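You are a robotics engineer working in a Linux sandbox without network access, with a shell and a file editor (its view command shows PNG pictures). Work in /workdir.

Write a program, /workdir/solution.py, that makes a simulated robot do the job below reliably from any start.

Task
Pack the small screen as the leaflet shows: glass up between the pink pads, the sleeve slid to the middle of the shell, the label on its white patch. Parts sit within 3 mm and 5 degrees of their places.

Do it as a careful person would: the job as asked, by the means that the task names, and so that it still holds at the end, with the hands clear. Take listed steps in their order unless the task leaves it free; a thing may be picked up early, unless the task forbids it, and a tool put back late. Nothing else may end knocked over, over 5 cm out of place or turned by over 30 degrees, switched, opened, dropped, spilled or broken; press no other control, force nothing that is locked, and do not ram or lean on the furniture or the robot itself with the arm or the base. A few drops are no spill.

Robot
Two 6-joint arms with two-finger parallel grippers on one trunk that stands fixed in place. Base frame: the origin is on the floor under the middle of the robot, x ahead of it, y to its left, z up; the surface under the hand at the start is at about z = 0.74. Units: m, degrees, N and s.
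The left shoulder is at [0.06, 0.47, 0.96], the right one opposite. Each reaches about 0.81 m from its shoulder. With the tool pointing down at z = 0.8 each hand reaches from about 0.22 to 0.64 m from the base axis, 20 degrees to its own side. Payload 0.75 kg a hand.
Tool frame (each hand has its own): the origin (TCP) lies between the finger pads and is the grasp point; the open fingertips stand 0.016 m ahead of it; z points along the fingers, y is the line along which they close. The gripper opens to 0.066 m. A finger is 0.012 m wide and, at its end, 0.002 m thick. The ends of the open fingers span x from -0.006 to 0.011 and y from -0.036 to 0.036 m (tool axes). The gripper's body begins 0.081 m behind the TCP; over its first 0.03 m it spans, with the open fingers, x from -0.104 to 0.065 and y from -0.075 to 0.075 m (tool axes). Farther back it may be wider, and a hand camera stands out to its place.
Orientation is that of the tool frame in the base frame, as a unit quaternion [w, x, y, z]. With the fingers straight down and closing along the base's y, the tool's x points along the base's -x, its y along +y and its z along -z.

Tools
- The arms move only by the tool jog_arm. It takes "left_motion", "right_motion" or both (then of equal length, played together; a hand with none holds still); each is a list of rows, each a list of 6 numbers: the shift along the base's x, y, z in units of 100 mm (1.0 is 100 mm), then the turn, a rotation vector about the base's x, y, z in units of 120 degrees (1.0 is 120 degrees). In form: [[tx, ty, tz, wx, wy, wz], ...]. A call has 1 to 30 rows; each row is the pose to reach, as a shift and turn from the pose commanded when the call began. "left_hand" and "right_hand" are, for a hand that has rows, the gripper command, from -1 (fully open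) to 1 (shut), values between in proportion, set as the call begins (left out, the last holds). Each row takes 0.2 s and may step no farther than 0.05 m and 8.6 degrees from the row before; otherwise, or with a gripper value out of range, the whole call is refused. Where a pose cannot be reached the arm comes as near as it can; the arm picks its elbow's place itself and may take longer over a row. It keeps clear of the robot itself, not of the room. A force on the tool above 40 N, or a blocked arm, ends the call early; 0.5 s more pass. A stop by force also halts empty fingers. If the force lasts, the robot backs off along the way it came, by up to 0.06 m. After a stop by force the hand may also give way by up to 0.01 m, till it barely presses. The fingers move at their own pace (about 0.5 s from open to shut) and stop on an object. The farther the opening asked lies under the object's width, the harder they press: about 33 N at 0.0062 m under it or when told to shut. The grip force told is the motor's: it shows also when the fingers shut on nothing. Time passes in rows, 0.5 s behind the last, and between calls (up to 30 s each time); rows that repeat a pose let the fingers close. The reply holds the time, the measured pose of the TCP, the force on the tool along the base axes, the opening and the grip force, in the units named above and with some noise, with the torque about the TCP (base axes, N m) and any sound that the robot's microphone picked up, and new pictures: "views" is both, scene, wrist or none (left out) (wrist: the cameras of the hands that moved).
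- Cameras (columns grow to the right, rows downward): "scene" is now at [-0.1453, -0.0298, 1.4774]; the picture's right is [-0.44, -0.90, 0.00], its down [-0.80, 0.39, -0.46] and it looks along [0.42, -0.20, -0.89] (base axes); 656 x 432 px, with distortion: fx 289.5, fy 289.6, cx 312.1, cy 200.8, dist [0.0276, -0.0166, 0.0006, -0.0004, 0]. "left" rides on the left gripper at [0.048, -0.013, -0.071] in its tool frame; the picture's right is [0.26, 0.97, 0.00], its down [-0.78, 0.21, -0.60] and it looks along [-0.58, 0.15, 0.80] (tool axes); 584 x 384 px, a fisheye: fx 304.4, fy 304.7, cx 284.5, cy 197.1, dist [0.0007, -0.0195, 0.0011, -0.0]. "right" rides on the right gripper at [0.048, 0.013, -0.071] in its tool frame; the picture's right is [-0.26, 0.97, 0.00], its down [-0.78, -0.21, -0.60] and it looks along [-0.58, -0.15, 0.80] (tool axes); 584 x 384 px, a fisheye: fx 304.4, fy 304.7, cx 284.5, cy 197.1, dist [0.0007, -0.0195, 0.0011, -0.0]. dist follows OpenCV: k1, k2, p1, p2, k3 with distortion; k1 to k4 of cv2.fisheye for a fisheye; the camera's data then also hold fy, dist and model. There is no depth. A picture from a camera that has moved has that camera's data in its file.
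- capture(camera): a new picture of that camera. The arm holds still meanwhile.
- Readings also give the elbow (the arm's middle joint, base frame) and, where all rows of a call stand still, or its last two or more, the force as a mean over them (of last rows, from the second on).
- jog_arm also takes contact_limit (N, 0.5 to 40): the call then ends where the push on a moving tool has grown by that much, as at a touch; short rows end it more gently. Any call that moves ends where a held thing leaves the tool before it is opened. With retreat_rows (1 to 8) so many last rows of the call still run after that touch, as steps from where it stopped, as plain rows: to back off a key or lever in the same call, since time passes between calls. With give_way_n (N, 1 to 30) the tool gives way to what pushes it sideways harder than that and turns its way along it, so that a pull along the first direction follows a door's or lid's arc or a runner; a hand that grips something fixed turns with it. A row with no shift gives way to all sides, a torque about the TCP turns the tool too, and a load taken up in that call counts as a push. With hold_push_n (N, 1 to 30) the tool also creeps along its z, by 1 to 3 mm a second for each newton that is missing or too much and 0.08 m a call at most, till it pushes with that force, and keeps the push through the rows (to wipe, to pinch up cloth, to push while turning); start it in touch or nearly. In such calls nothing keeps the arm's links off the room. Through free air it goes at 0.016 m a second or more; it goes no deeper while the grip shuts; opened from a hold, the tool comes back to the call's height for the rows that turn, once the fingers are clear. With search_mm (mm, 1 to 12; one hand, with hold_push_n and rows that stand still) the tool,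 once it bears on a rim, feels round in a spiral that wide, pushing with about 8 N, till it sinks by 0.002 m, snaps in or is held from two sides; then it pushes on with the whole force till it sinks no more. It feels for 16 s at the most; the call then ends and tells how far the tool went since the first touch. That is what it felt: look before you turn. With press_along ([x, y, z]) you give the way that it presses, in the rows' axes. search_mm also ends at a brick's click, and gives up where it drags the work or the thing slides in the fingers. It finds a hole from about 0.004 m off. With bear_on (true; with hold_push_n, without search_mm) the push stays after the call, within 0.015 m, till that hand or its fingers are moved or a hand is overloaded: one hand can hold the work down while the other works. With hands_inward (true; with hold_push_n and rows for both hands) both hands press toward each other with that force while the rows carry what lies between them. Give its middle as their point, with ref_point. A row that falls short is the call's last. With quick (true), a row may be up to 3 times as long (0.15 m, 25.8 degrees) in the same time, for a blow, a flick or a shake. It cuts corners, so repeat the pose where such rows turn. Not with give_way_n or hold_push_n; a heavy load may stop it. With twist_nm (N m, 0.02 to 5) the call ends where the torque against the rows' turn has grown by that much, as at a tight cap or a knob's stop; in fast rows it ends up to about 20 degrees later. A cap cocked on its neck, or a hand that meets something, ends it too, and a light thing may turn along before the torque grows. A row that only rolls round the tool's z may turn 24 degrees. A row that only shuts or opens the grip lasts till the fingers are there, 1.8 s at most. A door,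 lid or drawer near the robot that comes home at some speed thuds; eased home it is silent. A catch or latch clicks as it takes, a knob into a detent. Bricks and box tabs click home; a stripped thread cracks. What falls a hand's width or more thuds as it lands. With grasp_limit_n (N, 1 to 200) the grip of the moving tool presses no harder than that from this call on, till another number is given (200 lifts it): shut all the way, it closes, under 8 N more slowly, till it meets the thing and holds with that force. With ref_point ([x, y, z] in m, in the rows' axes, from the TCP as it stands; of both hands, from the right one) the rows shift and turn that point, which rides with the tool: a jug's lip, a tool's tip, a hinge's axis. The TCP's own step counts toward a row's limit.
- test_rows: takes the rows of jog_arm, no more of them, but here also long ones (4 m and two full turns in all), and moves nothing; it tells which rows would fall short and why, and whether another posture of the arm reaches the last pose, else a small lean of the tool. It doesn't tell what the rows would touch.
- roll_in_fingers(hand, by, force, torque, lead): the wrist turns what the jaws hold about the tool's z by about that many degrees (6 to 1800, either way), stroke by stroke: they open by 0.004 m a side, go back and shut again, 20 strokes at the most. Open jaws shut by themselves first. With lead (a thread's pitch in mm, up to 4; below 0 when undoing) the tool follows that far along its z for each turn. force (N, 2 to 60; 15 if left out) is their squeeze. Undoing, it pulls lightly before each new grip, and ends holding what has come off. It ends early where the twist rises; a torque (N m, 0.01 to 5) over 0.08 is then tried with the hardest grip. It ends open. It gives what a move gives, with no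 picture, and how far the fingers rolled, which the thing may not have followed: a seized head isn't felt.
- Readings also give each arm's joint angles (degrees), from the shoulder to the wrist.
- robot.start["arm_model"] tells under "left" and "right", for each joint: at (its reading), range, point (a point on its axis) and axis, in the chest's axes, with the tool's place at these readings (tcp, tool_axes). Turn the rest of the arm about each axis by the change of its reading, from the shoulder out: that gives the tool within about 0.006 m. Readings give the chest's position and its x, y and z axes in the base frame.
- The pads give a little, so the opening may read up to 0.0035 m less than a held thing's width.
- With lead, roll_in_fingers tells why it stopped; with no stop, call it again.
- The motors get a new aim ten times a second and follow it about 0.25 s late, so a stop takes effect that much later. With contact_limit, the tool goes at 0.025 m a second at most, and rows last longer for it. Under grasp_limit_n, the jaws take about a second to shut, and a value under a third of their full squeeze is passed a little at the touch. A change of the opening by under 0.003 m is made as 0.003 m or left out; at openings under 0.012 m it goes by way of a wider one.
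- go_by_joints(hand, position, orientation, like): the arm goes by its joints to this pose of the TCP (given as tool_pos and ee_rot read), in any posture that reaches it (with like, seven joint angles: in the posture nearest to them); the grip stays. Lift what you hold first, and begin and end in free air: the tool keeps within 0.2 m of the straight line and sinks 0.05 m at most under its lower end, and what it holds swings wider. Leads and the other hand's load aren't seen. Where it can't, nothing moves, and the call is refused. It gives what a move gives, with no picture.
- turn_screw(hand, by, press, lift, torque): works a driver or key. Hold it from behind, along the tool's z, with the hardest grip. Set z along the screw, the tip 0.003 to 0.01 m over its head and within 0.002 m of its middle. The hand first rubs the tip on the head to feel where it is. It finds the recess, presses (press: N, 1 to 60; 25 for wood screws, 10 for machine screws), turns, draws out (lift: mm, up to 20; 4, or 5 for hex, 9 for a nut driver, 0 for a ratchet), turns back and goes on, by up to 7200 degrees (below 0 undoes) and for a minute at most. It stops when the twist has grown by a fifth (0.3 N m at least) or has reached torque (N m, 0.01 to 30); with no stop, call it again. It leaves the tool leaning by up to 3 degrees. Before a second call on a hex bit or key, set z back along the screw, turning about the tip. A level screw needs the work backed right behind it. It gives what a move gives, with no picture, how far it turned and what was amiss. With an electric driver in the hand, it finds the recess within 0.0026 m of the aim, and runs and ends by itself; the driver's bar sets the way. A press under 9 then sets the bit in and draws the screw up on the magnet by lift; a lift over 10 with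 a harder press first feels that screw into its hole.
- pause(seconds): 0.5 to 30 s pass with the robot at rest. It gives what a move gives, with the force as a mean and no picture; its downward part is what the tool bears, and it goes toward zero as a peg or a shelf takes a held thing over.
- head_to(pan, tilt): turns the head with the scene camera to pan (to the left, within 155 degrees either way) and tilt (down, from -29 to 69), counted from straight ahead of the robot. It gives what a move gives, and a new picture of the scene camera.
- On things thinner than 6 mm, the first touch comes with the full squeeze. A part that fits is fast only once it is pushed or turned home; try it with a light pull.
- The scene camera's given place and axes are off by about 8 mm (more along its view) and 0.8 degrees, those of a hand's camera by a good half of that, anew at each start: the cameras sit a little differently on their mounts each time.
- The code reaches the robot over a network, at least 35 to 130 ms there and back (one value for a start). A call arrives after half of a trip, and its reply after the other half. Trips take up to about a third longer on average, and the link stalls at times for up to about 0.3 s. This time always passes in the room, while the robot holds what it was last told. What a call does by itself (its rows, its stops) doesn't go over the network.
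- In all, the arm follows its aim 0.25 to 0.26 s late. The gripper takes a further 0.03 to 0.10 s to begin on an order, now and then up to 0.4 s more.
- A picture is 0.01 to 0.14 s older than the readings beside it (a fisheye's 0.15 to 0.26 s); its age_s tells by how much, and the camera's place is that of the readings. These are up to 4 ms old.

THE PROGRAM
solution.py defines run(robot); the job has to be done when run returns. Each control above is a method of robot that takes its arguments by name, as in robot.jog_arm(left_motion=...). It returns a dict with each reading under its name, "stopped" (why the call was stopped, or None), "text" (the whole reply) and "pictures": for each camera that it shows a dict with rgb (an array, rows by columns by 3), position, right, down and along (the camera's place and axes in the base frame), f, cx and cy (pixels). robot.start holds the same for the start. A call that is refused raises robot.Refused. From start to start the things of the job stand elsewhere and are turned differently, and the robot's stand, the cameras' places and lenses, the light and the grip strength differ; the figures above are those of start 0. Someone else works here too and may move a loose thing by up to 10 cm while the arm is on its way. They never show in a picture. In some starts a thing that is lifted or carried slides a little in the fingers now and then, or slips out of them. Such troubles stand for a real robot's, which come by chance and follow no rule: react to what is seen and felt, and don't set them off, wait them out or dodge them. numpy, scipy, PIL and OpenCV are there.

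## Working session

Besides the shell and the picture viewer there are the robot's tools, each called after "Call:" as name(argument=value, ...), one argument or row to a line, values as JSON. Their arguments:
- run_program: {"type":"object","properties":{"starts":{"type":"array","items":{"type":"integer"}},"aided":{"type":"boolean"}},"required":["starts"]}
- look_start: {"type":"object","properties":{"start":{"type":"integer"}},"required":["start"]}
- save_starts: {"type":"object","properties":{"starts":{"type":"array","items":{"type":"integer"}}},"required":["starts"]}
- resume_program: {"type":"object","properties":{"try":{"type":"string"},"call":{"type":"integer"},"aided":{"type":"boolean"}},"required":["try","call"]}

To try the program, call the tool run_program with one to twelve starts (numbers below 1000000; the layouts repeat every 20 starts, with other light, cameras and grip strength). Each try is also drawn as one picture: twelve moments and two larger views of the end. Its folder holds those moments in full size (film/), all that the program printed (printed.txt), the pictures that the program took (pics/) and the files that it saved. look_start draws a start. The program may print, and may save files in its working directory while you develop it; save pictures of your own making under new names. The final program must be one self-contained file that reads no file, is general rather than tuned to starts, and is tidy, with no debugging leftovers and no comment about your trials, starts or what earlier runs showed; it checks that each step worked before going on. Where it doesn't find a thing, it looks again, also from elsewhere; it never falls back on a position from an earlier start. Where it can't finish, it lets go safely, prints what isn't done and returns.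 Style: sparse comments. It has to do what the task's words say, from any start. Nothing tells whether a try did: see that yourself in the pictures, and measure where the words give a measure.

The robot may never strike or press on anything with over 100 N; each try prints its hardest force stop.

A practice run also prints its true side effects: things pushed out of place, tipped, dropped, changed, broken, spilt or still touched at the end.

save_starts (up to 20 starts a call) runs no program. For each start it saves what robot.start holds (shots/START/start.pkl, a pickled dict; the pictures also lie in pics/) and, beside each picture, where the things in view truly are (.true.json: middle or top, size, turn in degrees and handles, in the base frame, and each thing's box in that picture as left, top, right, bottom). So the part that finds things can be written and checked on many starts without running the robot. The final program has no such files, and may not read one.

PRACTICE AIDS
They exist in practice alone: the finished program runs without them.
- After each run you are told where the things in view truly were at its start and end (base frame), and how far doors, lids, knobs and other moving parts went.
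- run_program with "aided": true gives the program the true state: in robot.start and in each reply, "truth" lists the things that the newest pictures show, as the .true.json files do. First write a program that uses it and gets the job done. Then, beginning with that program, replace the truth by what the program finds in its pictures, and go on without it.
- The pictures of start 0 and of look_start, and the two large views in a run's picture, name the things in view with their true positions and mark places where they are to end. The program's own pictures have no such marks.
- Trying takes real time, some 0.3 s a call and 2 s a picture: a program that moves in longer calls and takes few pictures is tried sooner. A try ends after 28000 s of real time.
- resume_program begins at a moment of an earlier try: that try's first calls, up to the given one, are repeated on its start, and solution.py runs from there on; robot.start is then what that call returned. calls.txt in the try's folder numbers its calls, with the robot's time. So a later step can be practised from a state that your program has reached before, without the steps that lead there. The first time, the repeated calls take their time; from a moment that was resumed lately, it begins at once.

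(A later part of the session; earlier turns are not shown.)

```bash
cd /workdir && cat src/p2_vision.py
```

```text
# ---------------------------------------------------------------- pictures

LIGHT, MAGENTA, RED, BLUE = np.array([[1 / 3, 1 / 3, 1 / 3], [0.5, -1, 0.5], [1, -1, 0], [-1, 0, 1]])
# For the colours inside and outside an edge: the channel that falls across it, and the least fall.
EDGES = {(GREY, GROUND): (MAGENTA, 2.5), (PINK, GROUND): (RED, 7), (DARK, GROUND): (-LIGHT, 6),
         (BLACK, GROUND): (-LIGHT, 3), (NAVY, BLACK): (BLUE, 2.5), (WHITE, DARK): (LIGHT, 12),
         (LINER, DARK): (LIGHT, 12), (WHITE, GROUND): (LIGHT, 8), (WHITE, LINER): (BLUE, 6)}


def ramp(x, low, high):
    return np.clip((x - low) / (high - low), 0, 1)


class View:
    """A picture, its lens, and its camera's pose in the base frame."""

    def __init__(self, picture):
        self.image = cv2.GaussianBlur(np.asarray(picture["rgb"], np.float32), (0, 0), 0.7)
        self.focal = np.array([picture["f"], picture.get("fy", picture["f"])])
        self.centre = np.array([picture["cx"], picture["cy"]])
        self.fisheye = picture.get("model") == "fisheye"
        self.angles = np.linspace(0, 1.5 if self.fisheye else 1.02, 1500)
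        r = self.angles if self.fisheye else np.tan(self.angles)
        terms = list(picture.get("dist", []))[:4 if self.fisheye else 2]
        self.radii = r * (1 + sum(k * r ** (2 * i + 2) for i, k in enumerate(terms)))
        u, _, vt = np.linalg.svd(np.c_[picture["right"], picture["down"], picture["along"]])
        self.pose = shift(*picture["position"])
        self.pose[:3, :3] = u @ vt
        self.blockers = []
        self._colours = None

    def pixels(self, points):
        off_axis = np.arctan2(norm(points[..., :2], axis=-1), points[..., 2])
        radius = np.interp(off_axis, self.angles, self.radii, right=FAR)
        return unit(points[..., :2]) * radius[..., None] * self.focal + self.centre

    def rays(self, pixels):
        plane = (pixels - self.centre) / self.focal
        off_axis = np.interp(norm(plane, axis=-1), self.radii, self.angles)[..., None]
        return np.concatenate([unit(plane) * np.sin(off_axis), np.cos(off_axis)], -1)

    def within(self, pixels, margin=4):
        height, width = self.image.shape[:2]
        inside = (pixels > margin).all(-1) & (pixels < [width - 1 - margin, height - 1 - margin]).all(-1)
        return inside & (norm(pixels - self.centre, axis=-1) < 285) if self.fisheye else inside

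    def sample(self, pixels, image=None):
        u, v = np.moveaxis(pixels.astype(np.float32), -1, 0)
        return cv2.remap(self.image if image is None else image, u, v, cv2.INTER_LINEAR,
                         borderMode=cv2.BORDER_REPLICATE)

    def sees(self, points):
        """Which points (camera frame) lie in the picture with no known body before them."""
        seen = self.within(self.pixels(points))
        for body, T in self.blockers:
            seen[seen] = body.cast(T, unit(points[seen]))[0] > norm(points[seen], axis=-1) - MM
        return seen

    def colour(self, name):
        """How well each pixel fits a colour, judged against the green of the table."""
        if self._colours is None:
            logs = np.log(self.image + 8)
            green, lit = -(logs @ MAGENTA), self.image[..., 1] > 45
            level = np.percentile(cv2.blur(green, (7, 7))[lit], 96) if lit.any() else 0.2
            table = lit & (cv2.blur(green, (7, 7)) > 0.65 * level)
            base = np.median(logs[table], 0) if table.any() else np.log([100, 125, 110])
            logs = logs - base
            light, red = logs @ LIGHT, logs @ RED
            grey = logs @ MAGENTA / max(-(base @ MAGENTA), 0.1)
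            yellow = -(logs @ BLUE)
            pink = ramp(red, 0.25, 0.42) * ramp(grey, 1.2, 1.7) * ramp(yellow, 0.9, 0.7) * ramp(light, -0.6, -0.4)
            table = ramp(grey, 0.6, 0.35) * ramp(light, -0.9, -0.6) * ramp(yellow, 0.3, 0.2)
            bright = ramp(light, 0.1, 0.3) * (1 - pink)
            self._colours = {
                "pink": pink, "table": table, "bright": bright,
                "dark": ramp(light, 0.1, -0.1) * (1 - table) * (1 - pink),
                "black": ramp(light, -0.65, -1.0),
                "navy": ramp(-yellow, 0.08, 0.2) * ramp(light, -0.2, -0.5),
                "grey": ramp(grey, 0.4, 0.65) * ramp(light, -0.35, -0.1) * (1 - pink)}
            self._colours = {k: v.astype(np.float32) for k, v in self._colours.items()}
        return self._colours[name]

    def share(self, name, points):
        """The share of the visible points (camera frame) that show a colour, and how many are visible."""
        points = points[self.sees(points)]
        if not len(points):
            return 0.0, 0
        return float(self.sample(self.pixels(points)[None], self.colour(name)).mean()), len(points)


def find_edges(view, pixels, normals, channels, least, reach):
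    """Where the channels fall most steeply along the normals, within reach pixels."""
    steps = np.arange(-reach - 1, reach + 1.01, 0.5)
    across = pixels[:, None] + steps[:, None] * normals[:, None]
    along = (normals[:, ::-1] * [-1, 1])[:, None]
    profile = np.einsum("nsc,nc->ns", sum(view.sample(across + k * along) for k in (-1, 0, 1)) / 3, channels)
    fall = profile[:, :-2] - profile[:, 2:]
    peak = (fall[:, 1:-1] >= fall[:, 2:]) & (fall[:, 1:-1] > fall[:, :-2])
    k = (fall[:, 1:-1] * peak * np.exp(-0.5 * (steps[2:-2] / reach) ** 2)).argmax(1)
    rows = np.arange(len(k))
    before, at, after = fall[rows, k], fall[rows, k + 1], fall[rows, k + 2]
    offset = steps[k + 2] + 0.25 * (before - after) / np.minimum(before - 2 * at + after, -1e-6)
    found = peak[rows, k] & (at > least)
    return pixels + np.where(found, offset, 0)[:, None] * normals, found


def outline(view, body, T):
    """The body's visible colour edges: points, pixels, outward normals, channels and least falls."""
    seen = carry(T, body.points)
    pixels, depth = view.pixels(seen), norm(seen, axis=1)
    normals = unit(view.pixels(carry(T, body.points + 0.1 * MM * body.tangents)) - pixels)[:, ::-1] * [-1, 1]
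    keep = view.within(pixels) & (body.cast(T, unit(seen))[0] > depth - MM)
    points, pixels, normals, depth = body.points[keep], pixels[keep], normals[keep], depth[keep]
    far_a, a, b, far_b = (body.cast(T, view.rays(pixels + k * normals))[1] for k in (-1.5, -0.15, 0.15, 1.5))
    pairs = list(zip(np.maximum(a, b), np.minimum(a, b)))
    keep = (far_a == a) & (far_b == b) & np.array([pair in EDGES for pair in pairs], bool)
    for other, there in view.blockers:
        for k in (-3, 3):
            behind = other.cast(there, view.rays(pixels + k * normals))[0]
            keep &= behind > np.where(np.maximum(a, b) == GREY, FAR - 1, depth - MM)
    normals = np.where((a < b)[:, None], -normals, normals)
    rules = [EDGES[pair] for pair, kept in zip(pairs, keep) if kept]
    return (points[keep], pixels[keep], normals[keep],
            np.array([r[0] for r in rules]).reshape(-1, 3), np.array([r[1] for r in rules]))


def slide_search(view, body, T, reach, swing):
    """The pose near T, slid and turned in its own plane, whose outline has most edges under it."""
    points, _, normals, channels, least = outline(view, body, T)
    if len(points) < 12:
        return T
    pixel = norm(T[:3, 3]) / view.focal[0]
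    step = max(2.5 * pixel, reach / 16)
    grid = np.mgrid[-reach:reach + step / 2:step, -reach:reach + step / 2:step, 0:1].reshape(3, -1).T
    side = normals * max(2.5, step / pixel)
    best, best_score = T, -np.inf
    for yaw in np.arange(-swing, swing + 1, 3):
        pixels = view.pixels(carry(T, carry(turn("z", yaw), points) + grid[:, None]))
        fall = ((view.sample(pixels - side) - view.sample(pixels + side)) * channels).sum(-1) / least
        score = (np.clip(fall, -1, 3.5) * view.within(pixels)).sum(1)
        if score.max() > best_score:
            best, best_score = T @ shift(*grid[score.argmax()]) @ turn("z", yaw), score.max()
    return best


class Fit:
    """A body's pose in a camera's frame, fitted to the edges near a guess with the given covariance."""

    def __init__(self, view, body, guess, spread, reaches=(7, 5, 3, 2, 2)):
        self.T, self.good, self.quality, self.count = guess, False, 0.0, 0
        prior = inv(spread)
        for reach in reaches:
            points, pixels, normals, channels, least = outline(view, body, self.T)
            if len(points) < 12:
                return
            edges, found = find_edges(view, pixels, normals, channels, least, reach)
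            for _ in range(3):
                miss, J = slopes(lambda x: ((view.pixels(carry(self.T @ from_twist(x), points)) - edges)
                                            * normals).sum(1), 6)
                weight = found / ((0.25 * reach) ** 2 + miss ** 2)
                self.information = J.T @ (J * weight[:, None])
                pull = J.T @ (weight * miss)
                off = to_twist(inv(guess) @ self.T)
                self.T = self.T @ from_twist(-np.linalg.solve(self.information + prior, pull + prior @ off))
            self.pixels, self.hits = pixels, found & (np.abs(miss) < 1)
            self.quality, self.count = self.hits.mean(), len(points)
        self.good = self.quality > 0.65 and self.count > 30
        # The step that the edges alone would still ask for, free of the prior's pull.
        self.rest = -np.linalg.solve(self.information + 0.01 * prior, pull)


def spread_of(x, y, z, tilt, yaw):
    return np.diag(np.array([x * MM, y * MM, z * MM, tilt * DEG, tilt * DEG, yaw * DEG]) ** 2)


# A look is a height and zones: colours, weight, outer and inner rectangle (x0, x1, y0, y1 in mm).
def centred(half_x, half_y):
    return -half_x, half_x, -half_y, half_y


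LOOKS = {
    "pad": (0.012, [(("pink",), 1, centred(46, 22), None), (("pink",), -0.8, centred(62, 38), centred(53, 29))]),
    "screen": (0.012, [(("black", "navy"), 1, centred(46, 22), None),
                       (("black", "navy"), -0.8, centred(60, 36), centred(53, 29)),
                       (("pink", "table"), -0.6, centred(46, 22), None)]),
    "shell": (0.008, [(("grey",), 1, centred(52, 23), None), (("table",), 0.7, centred(75, 47), centred(65, 37))]),
    "loaded": (0.010, [(("grey", "pink", "black", "navy"), 0.6, centred(52, 23), None),
                       (("grey",), 0.5, centred(56, 28), centred(50, 25)),
                       (("table",), 0.7, centred(75, 47), centred(65, 37))]),
    "sleeve": (SLEEVE_H, [(("bright",), 0.8, centred(26, 15), None), (("dark",), 1, centred(46, 28), centred(33, 21)),
                          (("table",), 0.4, centred(72, 54), centred(62, 44))]),
    "block": (BLOCK_H, [(("bright",), 1, centred(29, 29), None), (("bright",), 0.3, (-50, -36, -10, 10), None),
                        (("bright",), -0.8, centred(48, 48), centred(37, 37)),
                        (("dark",), 0.15, centred(48, 48), centred(35, 35))]),
    "rest": (0.008, [(("dark", "pink"), 1, centred(60, 140), None),
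                     (("table",), 0.6, centred(90, 170), centred(74, 154))]),
    "leaflet": (0.0, [(("grey",), 1, (8, 90, -200, 200), None), (("table",), 1, (-40, -10, -200, 200), None),
                      (("table",), 0.5, (0, 40, -290, 290), (-10, 50, -240, 240))]),
}


def candidates(view, look, area, count=1, yaws=range(0, 180, 6), cell=2.5 * MM):
    """The best places for a look in the picture, seen from above: (score, x, y, yaw)."""
    height, zones = LOOKS[look]
    half = int(max(np.hypot(*np.abs(z[2]).reshape(2, 2).max(1)) for z in zones) * MM / cell) + 1
    xs = np.arange(area[0] - half * cell, area[1] + half * cell, cell)
    ys = np.arange(area[2] - half * cell, area[3] + half * cell, cell)
    ground = np.stack(np.meshgrid(xs, ys, [TABLE_Z + height], indexing="ij"), -1)[:, :, 0]
    seen = carry(inv(view.pose), ground)
    pixels, known = view.pixels(seen), view.sees(seen) & (norm(seen, axis=-1) < (0.45 if view.fisheye else 2))
    maps = [(2 * view.sample(pixels, np.max([view.colour(c) for c in z[0]], 0)) - 1) * known for z in zones]
    kernel = np.stack(np.mgrid[-half:half + 1, -half:half + 1], -1) * cell / MM
    scores = []
    for yaw in yaws:
        x, y = np.moveaxis(kernel @ turn("z", yaw)[:2, :2], -1, 0)
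        total = 0
        for (_, weight, *rectangles), image in zip(zones, maps):
            outer, inner = (np.zeros(x.shape, bool) if r is None else (x > r[0]) & (x < r[1]) & (y > r[2]) & (y < r[3])
                            for r in rectangles)
            mask = (outer & ~inner).astype(np.float32)
            total = total + cv2.matchTemplate(image.astype(np.float32), mask, cv2.TM_CCORR) * weight / mask.sum()
        scores.append(total / sum(abs(z[1]) for z in zones))
    best, best_yaw = np.max(scores, 0), np.argmax(scores, 0)
    xs, ys, found = xs[half:-half], ys[half:-half], []
    for _ in range(count):
        i, j = np.unravel_index(best.argmax(), best.shape)
        found.append((float(best[i, j]), xs[i], ys[j], yaws[best_yaw[i, j]]))
        best[np.hypot(xs[:, None] - xs[i], ys - ys[j]) < 0.04] = -1
    return found


# Straight outline edges of a finger (mm, y from its gripping face): tip, far side, back.
FINGER_EDGES = (((6.2, 0, 16.03), (0.6, 0, 15.61), 6, 1), ((-2.83, 0.41, 11.38), (-21.85, 5.72, -40.96), 25, 1),
                ((9.12, 3.15, 12.97), (16.37, 19.0, -23.24), 25, -1))


def fit_mount(shots, nominal):
    """The camera's pose in the tool frame, from its views of the fingers: [(view, opening)]."""
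    points = np.vstack([np.linspace(a, b, n) for a, b, n, _ in FINGER_EDGES]) * MM
    tangents = np.vstack([[unit(np.subtract(b, a))] * n for a, b, n, _ in FINGER_EDGES]) * 0.1 * MM
    outward = np.concatenate([[side * sign] * n for side in (1, -1) for _, _, n, sign in FINGER_EDGES])

    def edges_of(view, width, mount, offset=0):
        one = points + offset + [0, width / 2, 0]
        return view.pixels(carry(inv(mount), np.vstack([one, one * [1, -1, 1]])))

    def normals_of(view, width, mount):
        ahead = edges_of(view, width, mount, tangents) - edges_of(view, width, mount)
        return unit(ahead)[:, ::-1] * [-1, 1] * outward[:, None]

    def contrast(mount):
        view, width = shots[0]
        pixels = edges_of(view, width, mount)[None]
        return np.minimum((view.sample(pixels + side) - view.sample(pixels - side)) @ LIGHT, 30).sum()

    side = 4 * normals_of(*shots[0], nominal)
    grid = np.mgrid[-10:11:2, -10:11:2, -18:19:3].reshape(3, -1).T * MM
    mount = max((nominal @ shift(*d) for d in grid), key=contrast)
    prior = inv(spread_of(3, 3, 6.5, 0.3, 0.3))
    for reach in (10, 6, 4, 2, 2):
        marks = []
        for view, width in shots:
            pixels, normals = edges_of(view, width, mount), normals_of(view, width, mount)
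            edges, found = find_edges(view, pixels, normals, np.tile(-LIGHT, (len(pixels), 1)), 8, reach)
            marks.append((edges, normals, found & view.within(pixels)))
        found = np.concatenate([m[2] for m in marks])
        for _ in range(3):
            miss, J = slopes(lambda x: np.concatenate([((edges_of(*shot, mount @ from_twist(x)) - m[0]) * m[1]).sum(1)
                                                       for shot, m in zip(shots, marks)]), 6)
            weight = found / ((0.2 * reach) ** 2 + miss ** 2)
            pull = J.T @ (weight * miss) + prior @ to_twist(inv(nominal) @ mount)
            mount = mount @ from_twist(-np.linalg.solve(J.T @ (J * weight[:, None]) + prior, pull))
    return mount, (found & (np.abs(miss) < 0.7)).mean()
```

```bash
cd /workdir && cat src/p3_arm.py
```

```text
# ---------------------------------------------------------------- arms

LINKS = [shift(), shift(0.0595, 0, 0.3), shift(z=0.2), shift(z=0.1), shift(z=0.1047), shift(z=0.095)]
LOWEST, HIGHEST = np.array([[-150, -100, 30, -130, 12, -170], [150, 67, 170, 130, 122, 170]])
SIGNS = {"left": np.array([-1, 1, 1, -1, 1, -1]), "right": np.ones(6)}
DOWN = turn("y", 180)
# An arm's errors: joint offsets, height, the tool's seat, and a rest that changes with posture.
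ERRORS = np.r_[2, 0.8, 0.8, 2.5, 2, 2, 1.5 * MM, [MM] * 3, [0.3 * DEG] * 3, [0.6 * MM] * 3, [0.15 * DEG] * 3]
POSTURAL = slice(13, 19)


def chain(base, q):
    frames = [base]
    for axis, angle, link in zip("zyyzyz", q, LINKS):
        frames.append(frames[-1] @ turn(axis, angle) @ link)
    return frames


def solve(base, T):
    """The joint angles for a tool pose, elbow up; None beyond reach."""
    upper, kink, fore = np.hypot(0.0595, 0.3), np.arctan2(0.0595, 0.3), 0.3
    x, y, z = carry(inv(base) @ T, [0, 0, -0.1997])
    cosine = (x * x + y * y + z * z - upper ** 2 - fore ** 2) / (2 * upper * fore)
    if abs(cosine) > 1:
        return None
    bend = np.arccos(cosine)
    lean = np.arctan2(np.hypot(x, y), z) - np.arctan2(fore * np.sin(bend), upper + fore * cosine)
    q = np.array([np.arctan2(y, x), lean - kink, bend + kink]) / DEG
    R = (turn("z", q[0]) @ turn("y", q[1] + q[2])).T[:3, :3] @ T[:3, :3]
    return np.r_[q, np.array([np.arctan2(R[1, 2], R[0, 2]), np.arccos(R[2, 2]), np.arctan2(R[2, 1], -R[2, 0])]) / DEG]


def sag_and_friction(q):
    """By how many degrees a joint's command has to lead it: always, and in the sense of its motion."""
    radius = chain(np.eye(4), [0, *q[1:4]])[-1][0, 3]
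    return np.array([0, 0.28 - 3.1 * radius, -0.56, 0, 0, 0]), np.array([0.28, 0.19 + radius, 0.4, 0.11, 0.06, 0.22])


def gap_between(A, B):
    """Distance and angle (degrees) between two poses."""
    twist = to_twist(inv(A) @ B)
    return norm(twist[:3]), norm(twist[3:]) / DEG


class Arm:
    """One arm. Its poses are those of the point between the fingertips, where it truly is."""

    def __init__(self, robot, side):
        self.robot, self.side = robot, side
        self.base = shift(*np.add(robot.start["chest position"], robot.start["arm_model"][side]["point"][1]))
        self.errors = np.zeros(len(ERRORS))
        self.read(robot.start)
        self.given_mount = inv(self.reading) @ View(robot.start["pictures"][side]).pose
        self.mount, self.pictures = self.given_mount, 0
        self.held, self.grip, self.last_look = None, np.eye(4), self.pose
        # Rows count from the commanded pose, which only an absolute move makes known.
        self.command = self.reading
        self.read(robot.go_by_joints(hand=side, position=list(robot.start[side + "_tool_pos"]),
                                     orientation=list(robot.start[side + "_ee_rot"])))

    def read(self, reply):
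        side = self.side
        q = np.delete(reply[side + "_joint angles"], 2) * SIGNS[side]
        self.reading = chain(self.base, q)[-1]
        self.reading[:3, 3] = reply[side + "_tool_pos"]
        self.q = solve(self.base, self.reading)
        self.width, self.squeeze = reply[side + "_width"], reply[side + "_grip_force"]

    def seat(self, errors):
        return from_twist(errors[7:13]) @ from_twist(errors[POSTURAL]) @ TIP

    def pose_at(self, q, errors=None):
        errors = self.errors if errors is None else errors
        return chain(shift(z=errors[6]) @ self.base, q + errors[:6])[-1] @ self.seat(errors)

    @property
    def pose(self):
        return self.pose_at(self.q)

    @property
    def camera(self):
        return inv(TIP) @ self.mount

    def angles_for(self, T):
        q = solve(shift(z=self.errors[6]) @ self.base, T @ inv(self.seat(self.errors)))
        return None if q is None else q - self.errors[:6]

    def ease(self, T):
        """The degrees that the joints have to spare at a pose."""
        q = self.angles_for(T)
        return -np.inf if q is None else np.minimum(q - LOWEST, HIGHEST - q).min()

    def picture(self):
        view = View(self.robot.capture(camera=self.side)["pictures"][self.side])
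        if self.pictures < 4:
            self.pictures += 1
            self.given_mount = blend(self.given_mount, inv(self.reading) @ view.pose, 1 / (self.pictures + 1))
        self.q = solve(self.base, view.pose @ inv(self.given_mount))
        view.pose = self.pose @ self.camera
        return view

    def play(self, commands, **options):
        """Sends joint commands as rows of tool poses."""
        poses = [chain(self.base, q)[-1] for q in commands]
        rows = [[*(T - self.command)[:3, 3] * 10, *to_twist(T @ inv(self.command))[3:] / DEG / 120] for T in poses]
        reply = self.robot.jog_arm(**{self.side + "_motion": np.array(rows).tolist()}, **options)
        self.read(reply)
        stopped = reply["stopped"] or ("out of reach" if "out of reach" in reply["text"] else None)
        self.command = self.reading if stopped else poses[-1]
        if stopped:
            raise Trouble(f"the {self.side} arm was stopped: {stopped}")

    def follow(self, path, **options):
        """Runs through joint angles. A joint that need not move keeps its command."""
        commands, before = [solve(self.base, self.command)], self.q
        for q in path:
            sag, friction = sag_and_friction(q)
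            moved = np.abs(q - before) > 0.06
            commands.append(np.where(moved, q + sag + 0.9 * friction * np.sign(q - before), commands[-1]))
            before = np.where(moved, q, before)
        for i in range(1, len(commands), 20):
            self.play(commands[i:i + 20], **options)

    def line(self, start, goal, pace):
        """Joint angles along a straight line of the fingertips, or None."""
        a, b = self.angles_for(start), self.angles_for(goal)
        if a is None or b is None:
            return None
        swing = max(np.abs(b - a).max(), gap_between(start, goal)[1])
        count = int(np.ceil(1.5 * max(gap_between(start, goal)[0] / pace, swing / min(6.5, pace * 400), 0.1)))
        path = []
        for s in np.linspace(0, 1, count + 1)[1:]:
            s = s * s * (3 - 2 * s)
            T = self.pose_at(a + s * (b - a))
            T[:3, 3] = (start + s * (goal - start))[:3, 3]
            path.append(self.angles_for(T))
        return None if any(q is None for q in path) else path

    def go(self, goal, pace=0.02, within=None):
        path = self.line(self.pose, goal, pace)
        if path is None:
            raise Trouble(f"the {self.side} arm cannot reach")
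        self.follow(path + path[-1:])
        if within:
            self.settle(goal, within)

    def levers(self):
        """How the fingertips move for each degree of the three big joints."""
        return slopes(lambda d: self.pose_at(self.q + np.r_[d, 0, 0, 0])[:3, 3], 3)[1]

    def settle(self, goal, across, along=None, way=(0, 0, 1)):
        """Creeps to a pose in free air, within the given errors across and along a direction."""
        for _ in range(30):
            off, angle = (goal - self.pose)[:3, 3], gap_between(self.pose, goal)[1]
            ahead = off @ way
            aside = off - ahead * np.array(way)
            if norm(aside) < across and abs(ahead) < (along or across) and angle < 0.7:
                return True
            # The wrist moves in jerks, so it rests once its angle is right.
            if angle < 0.6:
                off = aside if abs(ahead) < 0.5 * (along or across) else off
                miss = np.r_[np.linalg.solve(self.levers(), off), 0, 0, 0]
            else:
                miss = self.angles_for(goal) - self.q
            miss[np.abs(miss) < [0.03, 0.03, 0.04, 0.25, 0.25, 0.25]] = 0
            command, (sag, friction) = solve(self.base, self.command), sag_and_friction(self.q)
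            slack = np.maximum(0.75 * friction - np.sign(miss) * (command - self.q - sag), 0)
            self.play([command + 0.75 * miss + np.sign(miss) * slack] * 2)
        return False

    def sink(self, depth):
        """Lowers the hand by the shoulder alone, which keeps it on a smooth arc."""
        step = np.array([0, -depth / self.levers()[2, 1], 0, 0, 0, 0])
        count = int(abs(depth) / (1.5 * MM)) + 1
        self.follow([self.q + step * min(1, (i + 1) / count) for i in range(count + 1)])

    def enter(self, gate, within, depth):
        """Passes down through a pose that leaves little room to the sides."""
        self.go(shift(z=2.5 * MM) @ gate, 0.006)
        way = unit(self.levers()[:, 1])
        self.settle(shift(*way * 2 * MM / way[2]) @ gate, within, 0.8 * MM, way)
        self.sink(self.pose[2, 3] - gate[2, 3] + depth)

    def open_to(self, width, force=None):
        options = {self.side + "_hand": 1 - 2 * width / OPEN, **({"grasp_limit_n": force} if force else {})}
        self.play([solve(self.base, self.command)] * (8 if force else 3), **options)
```

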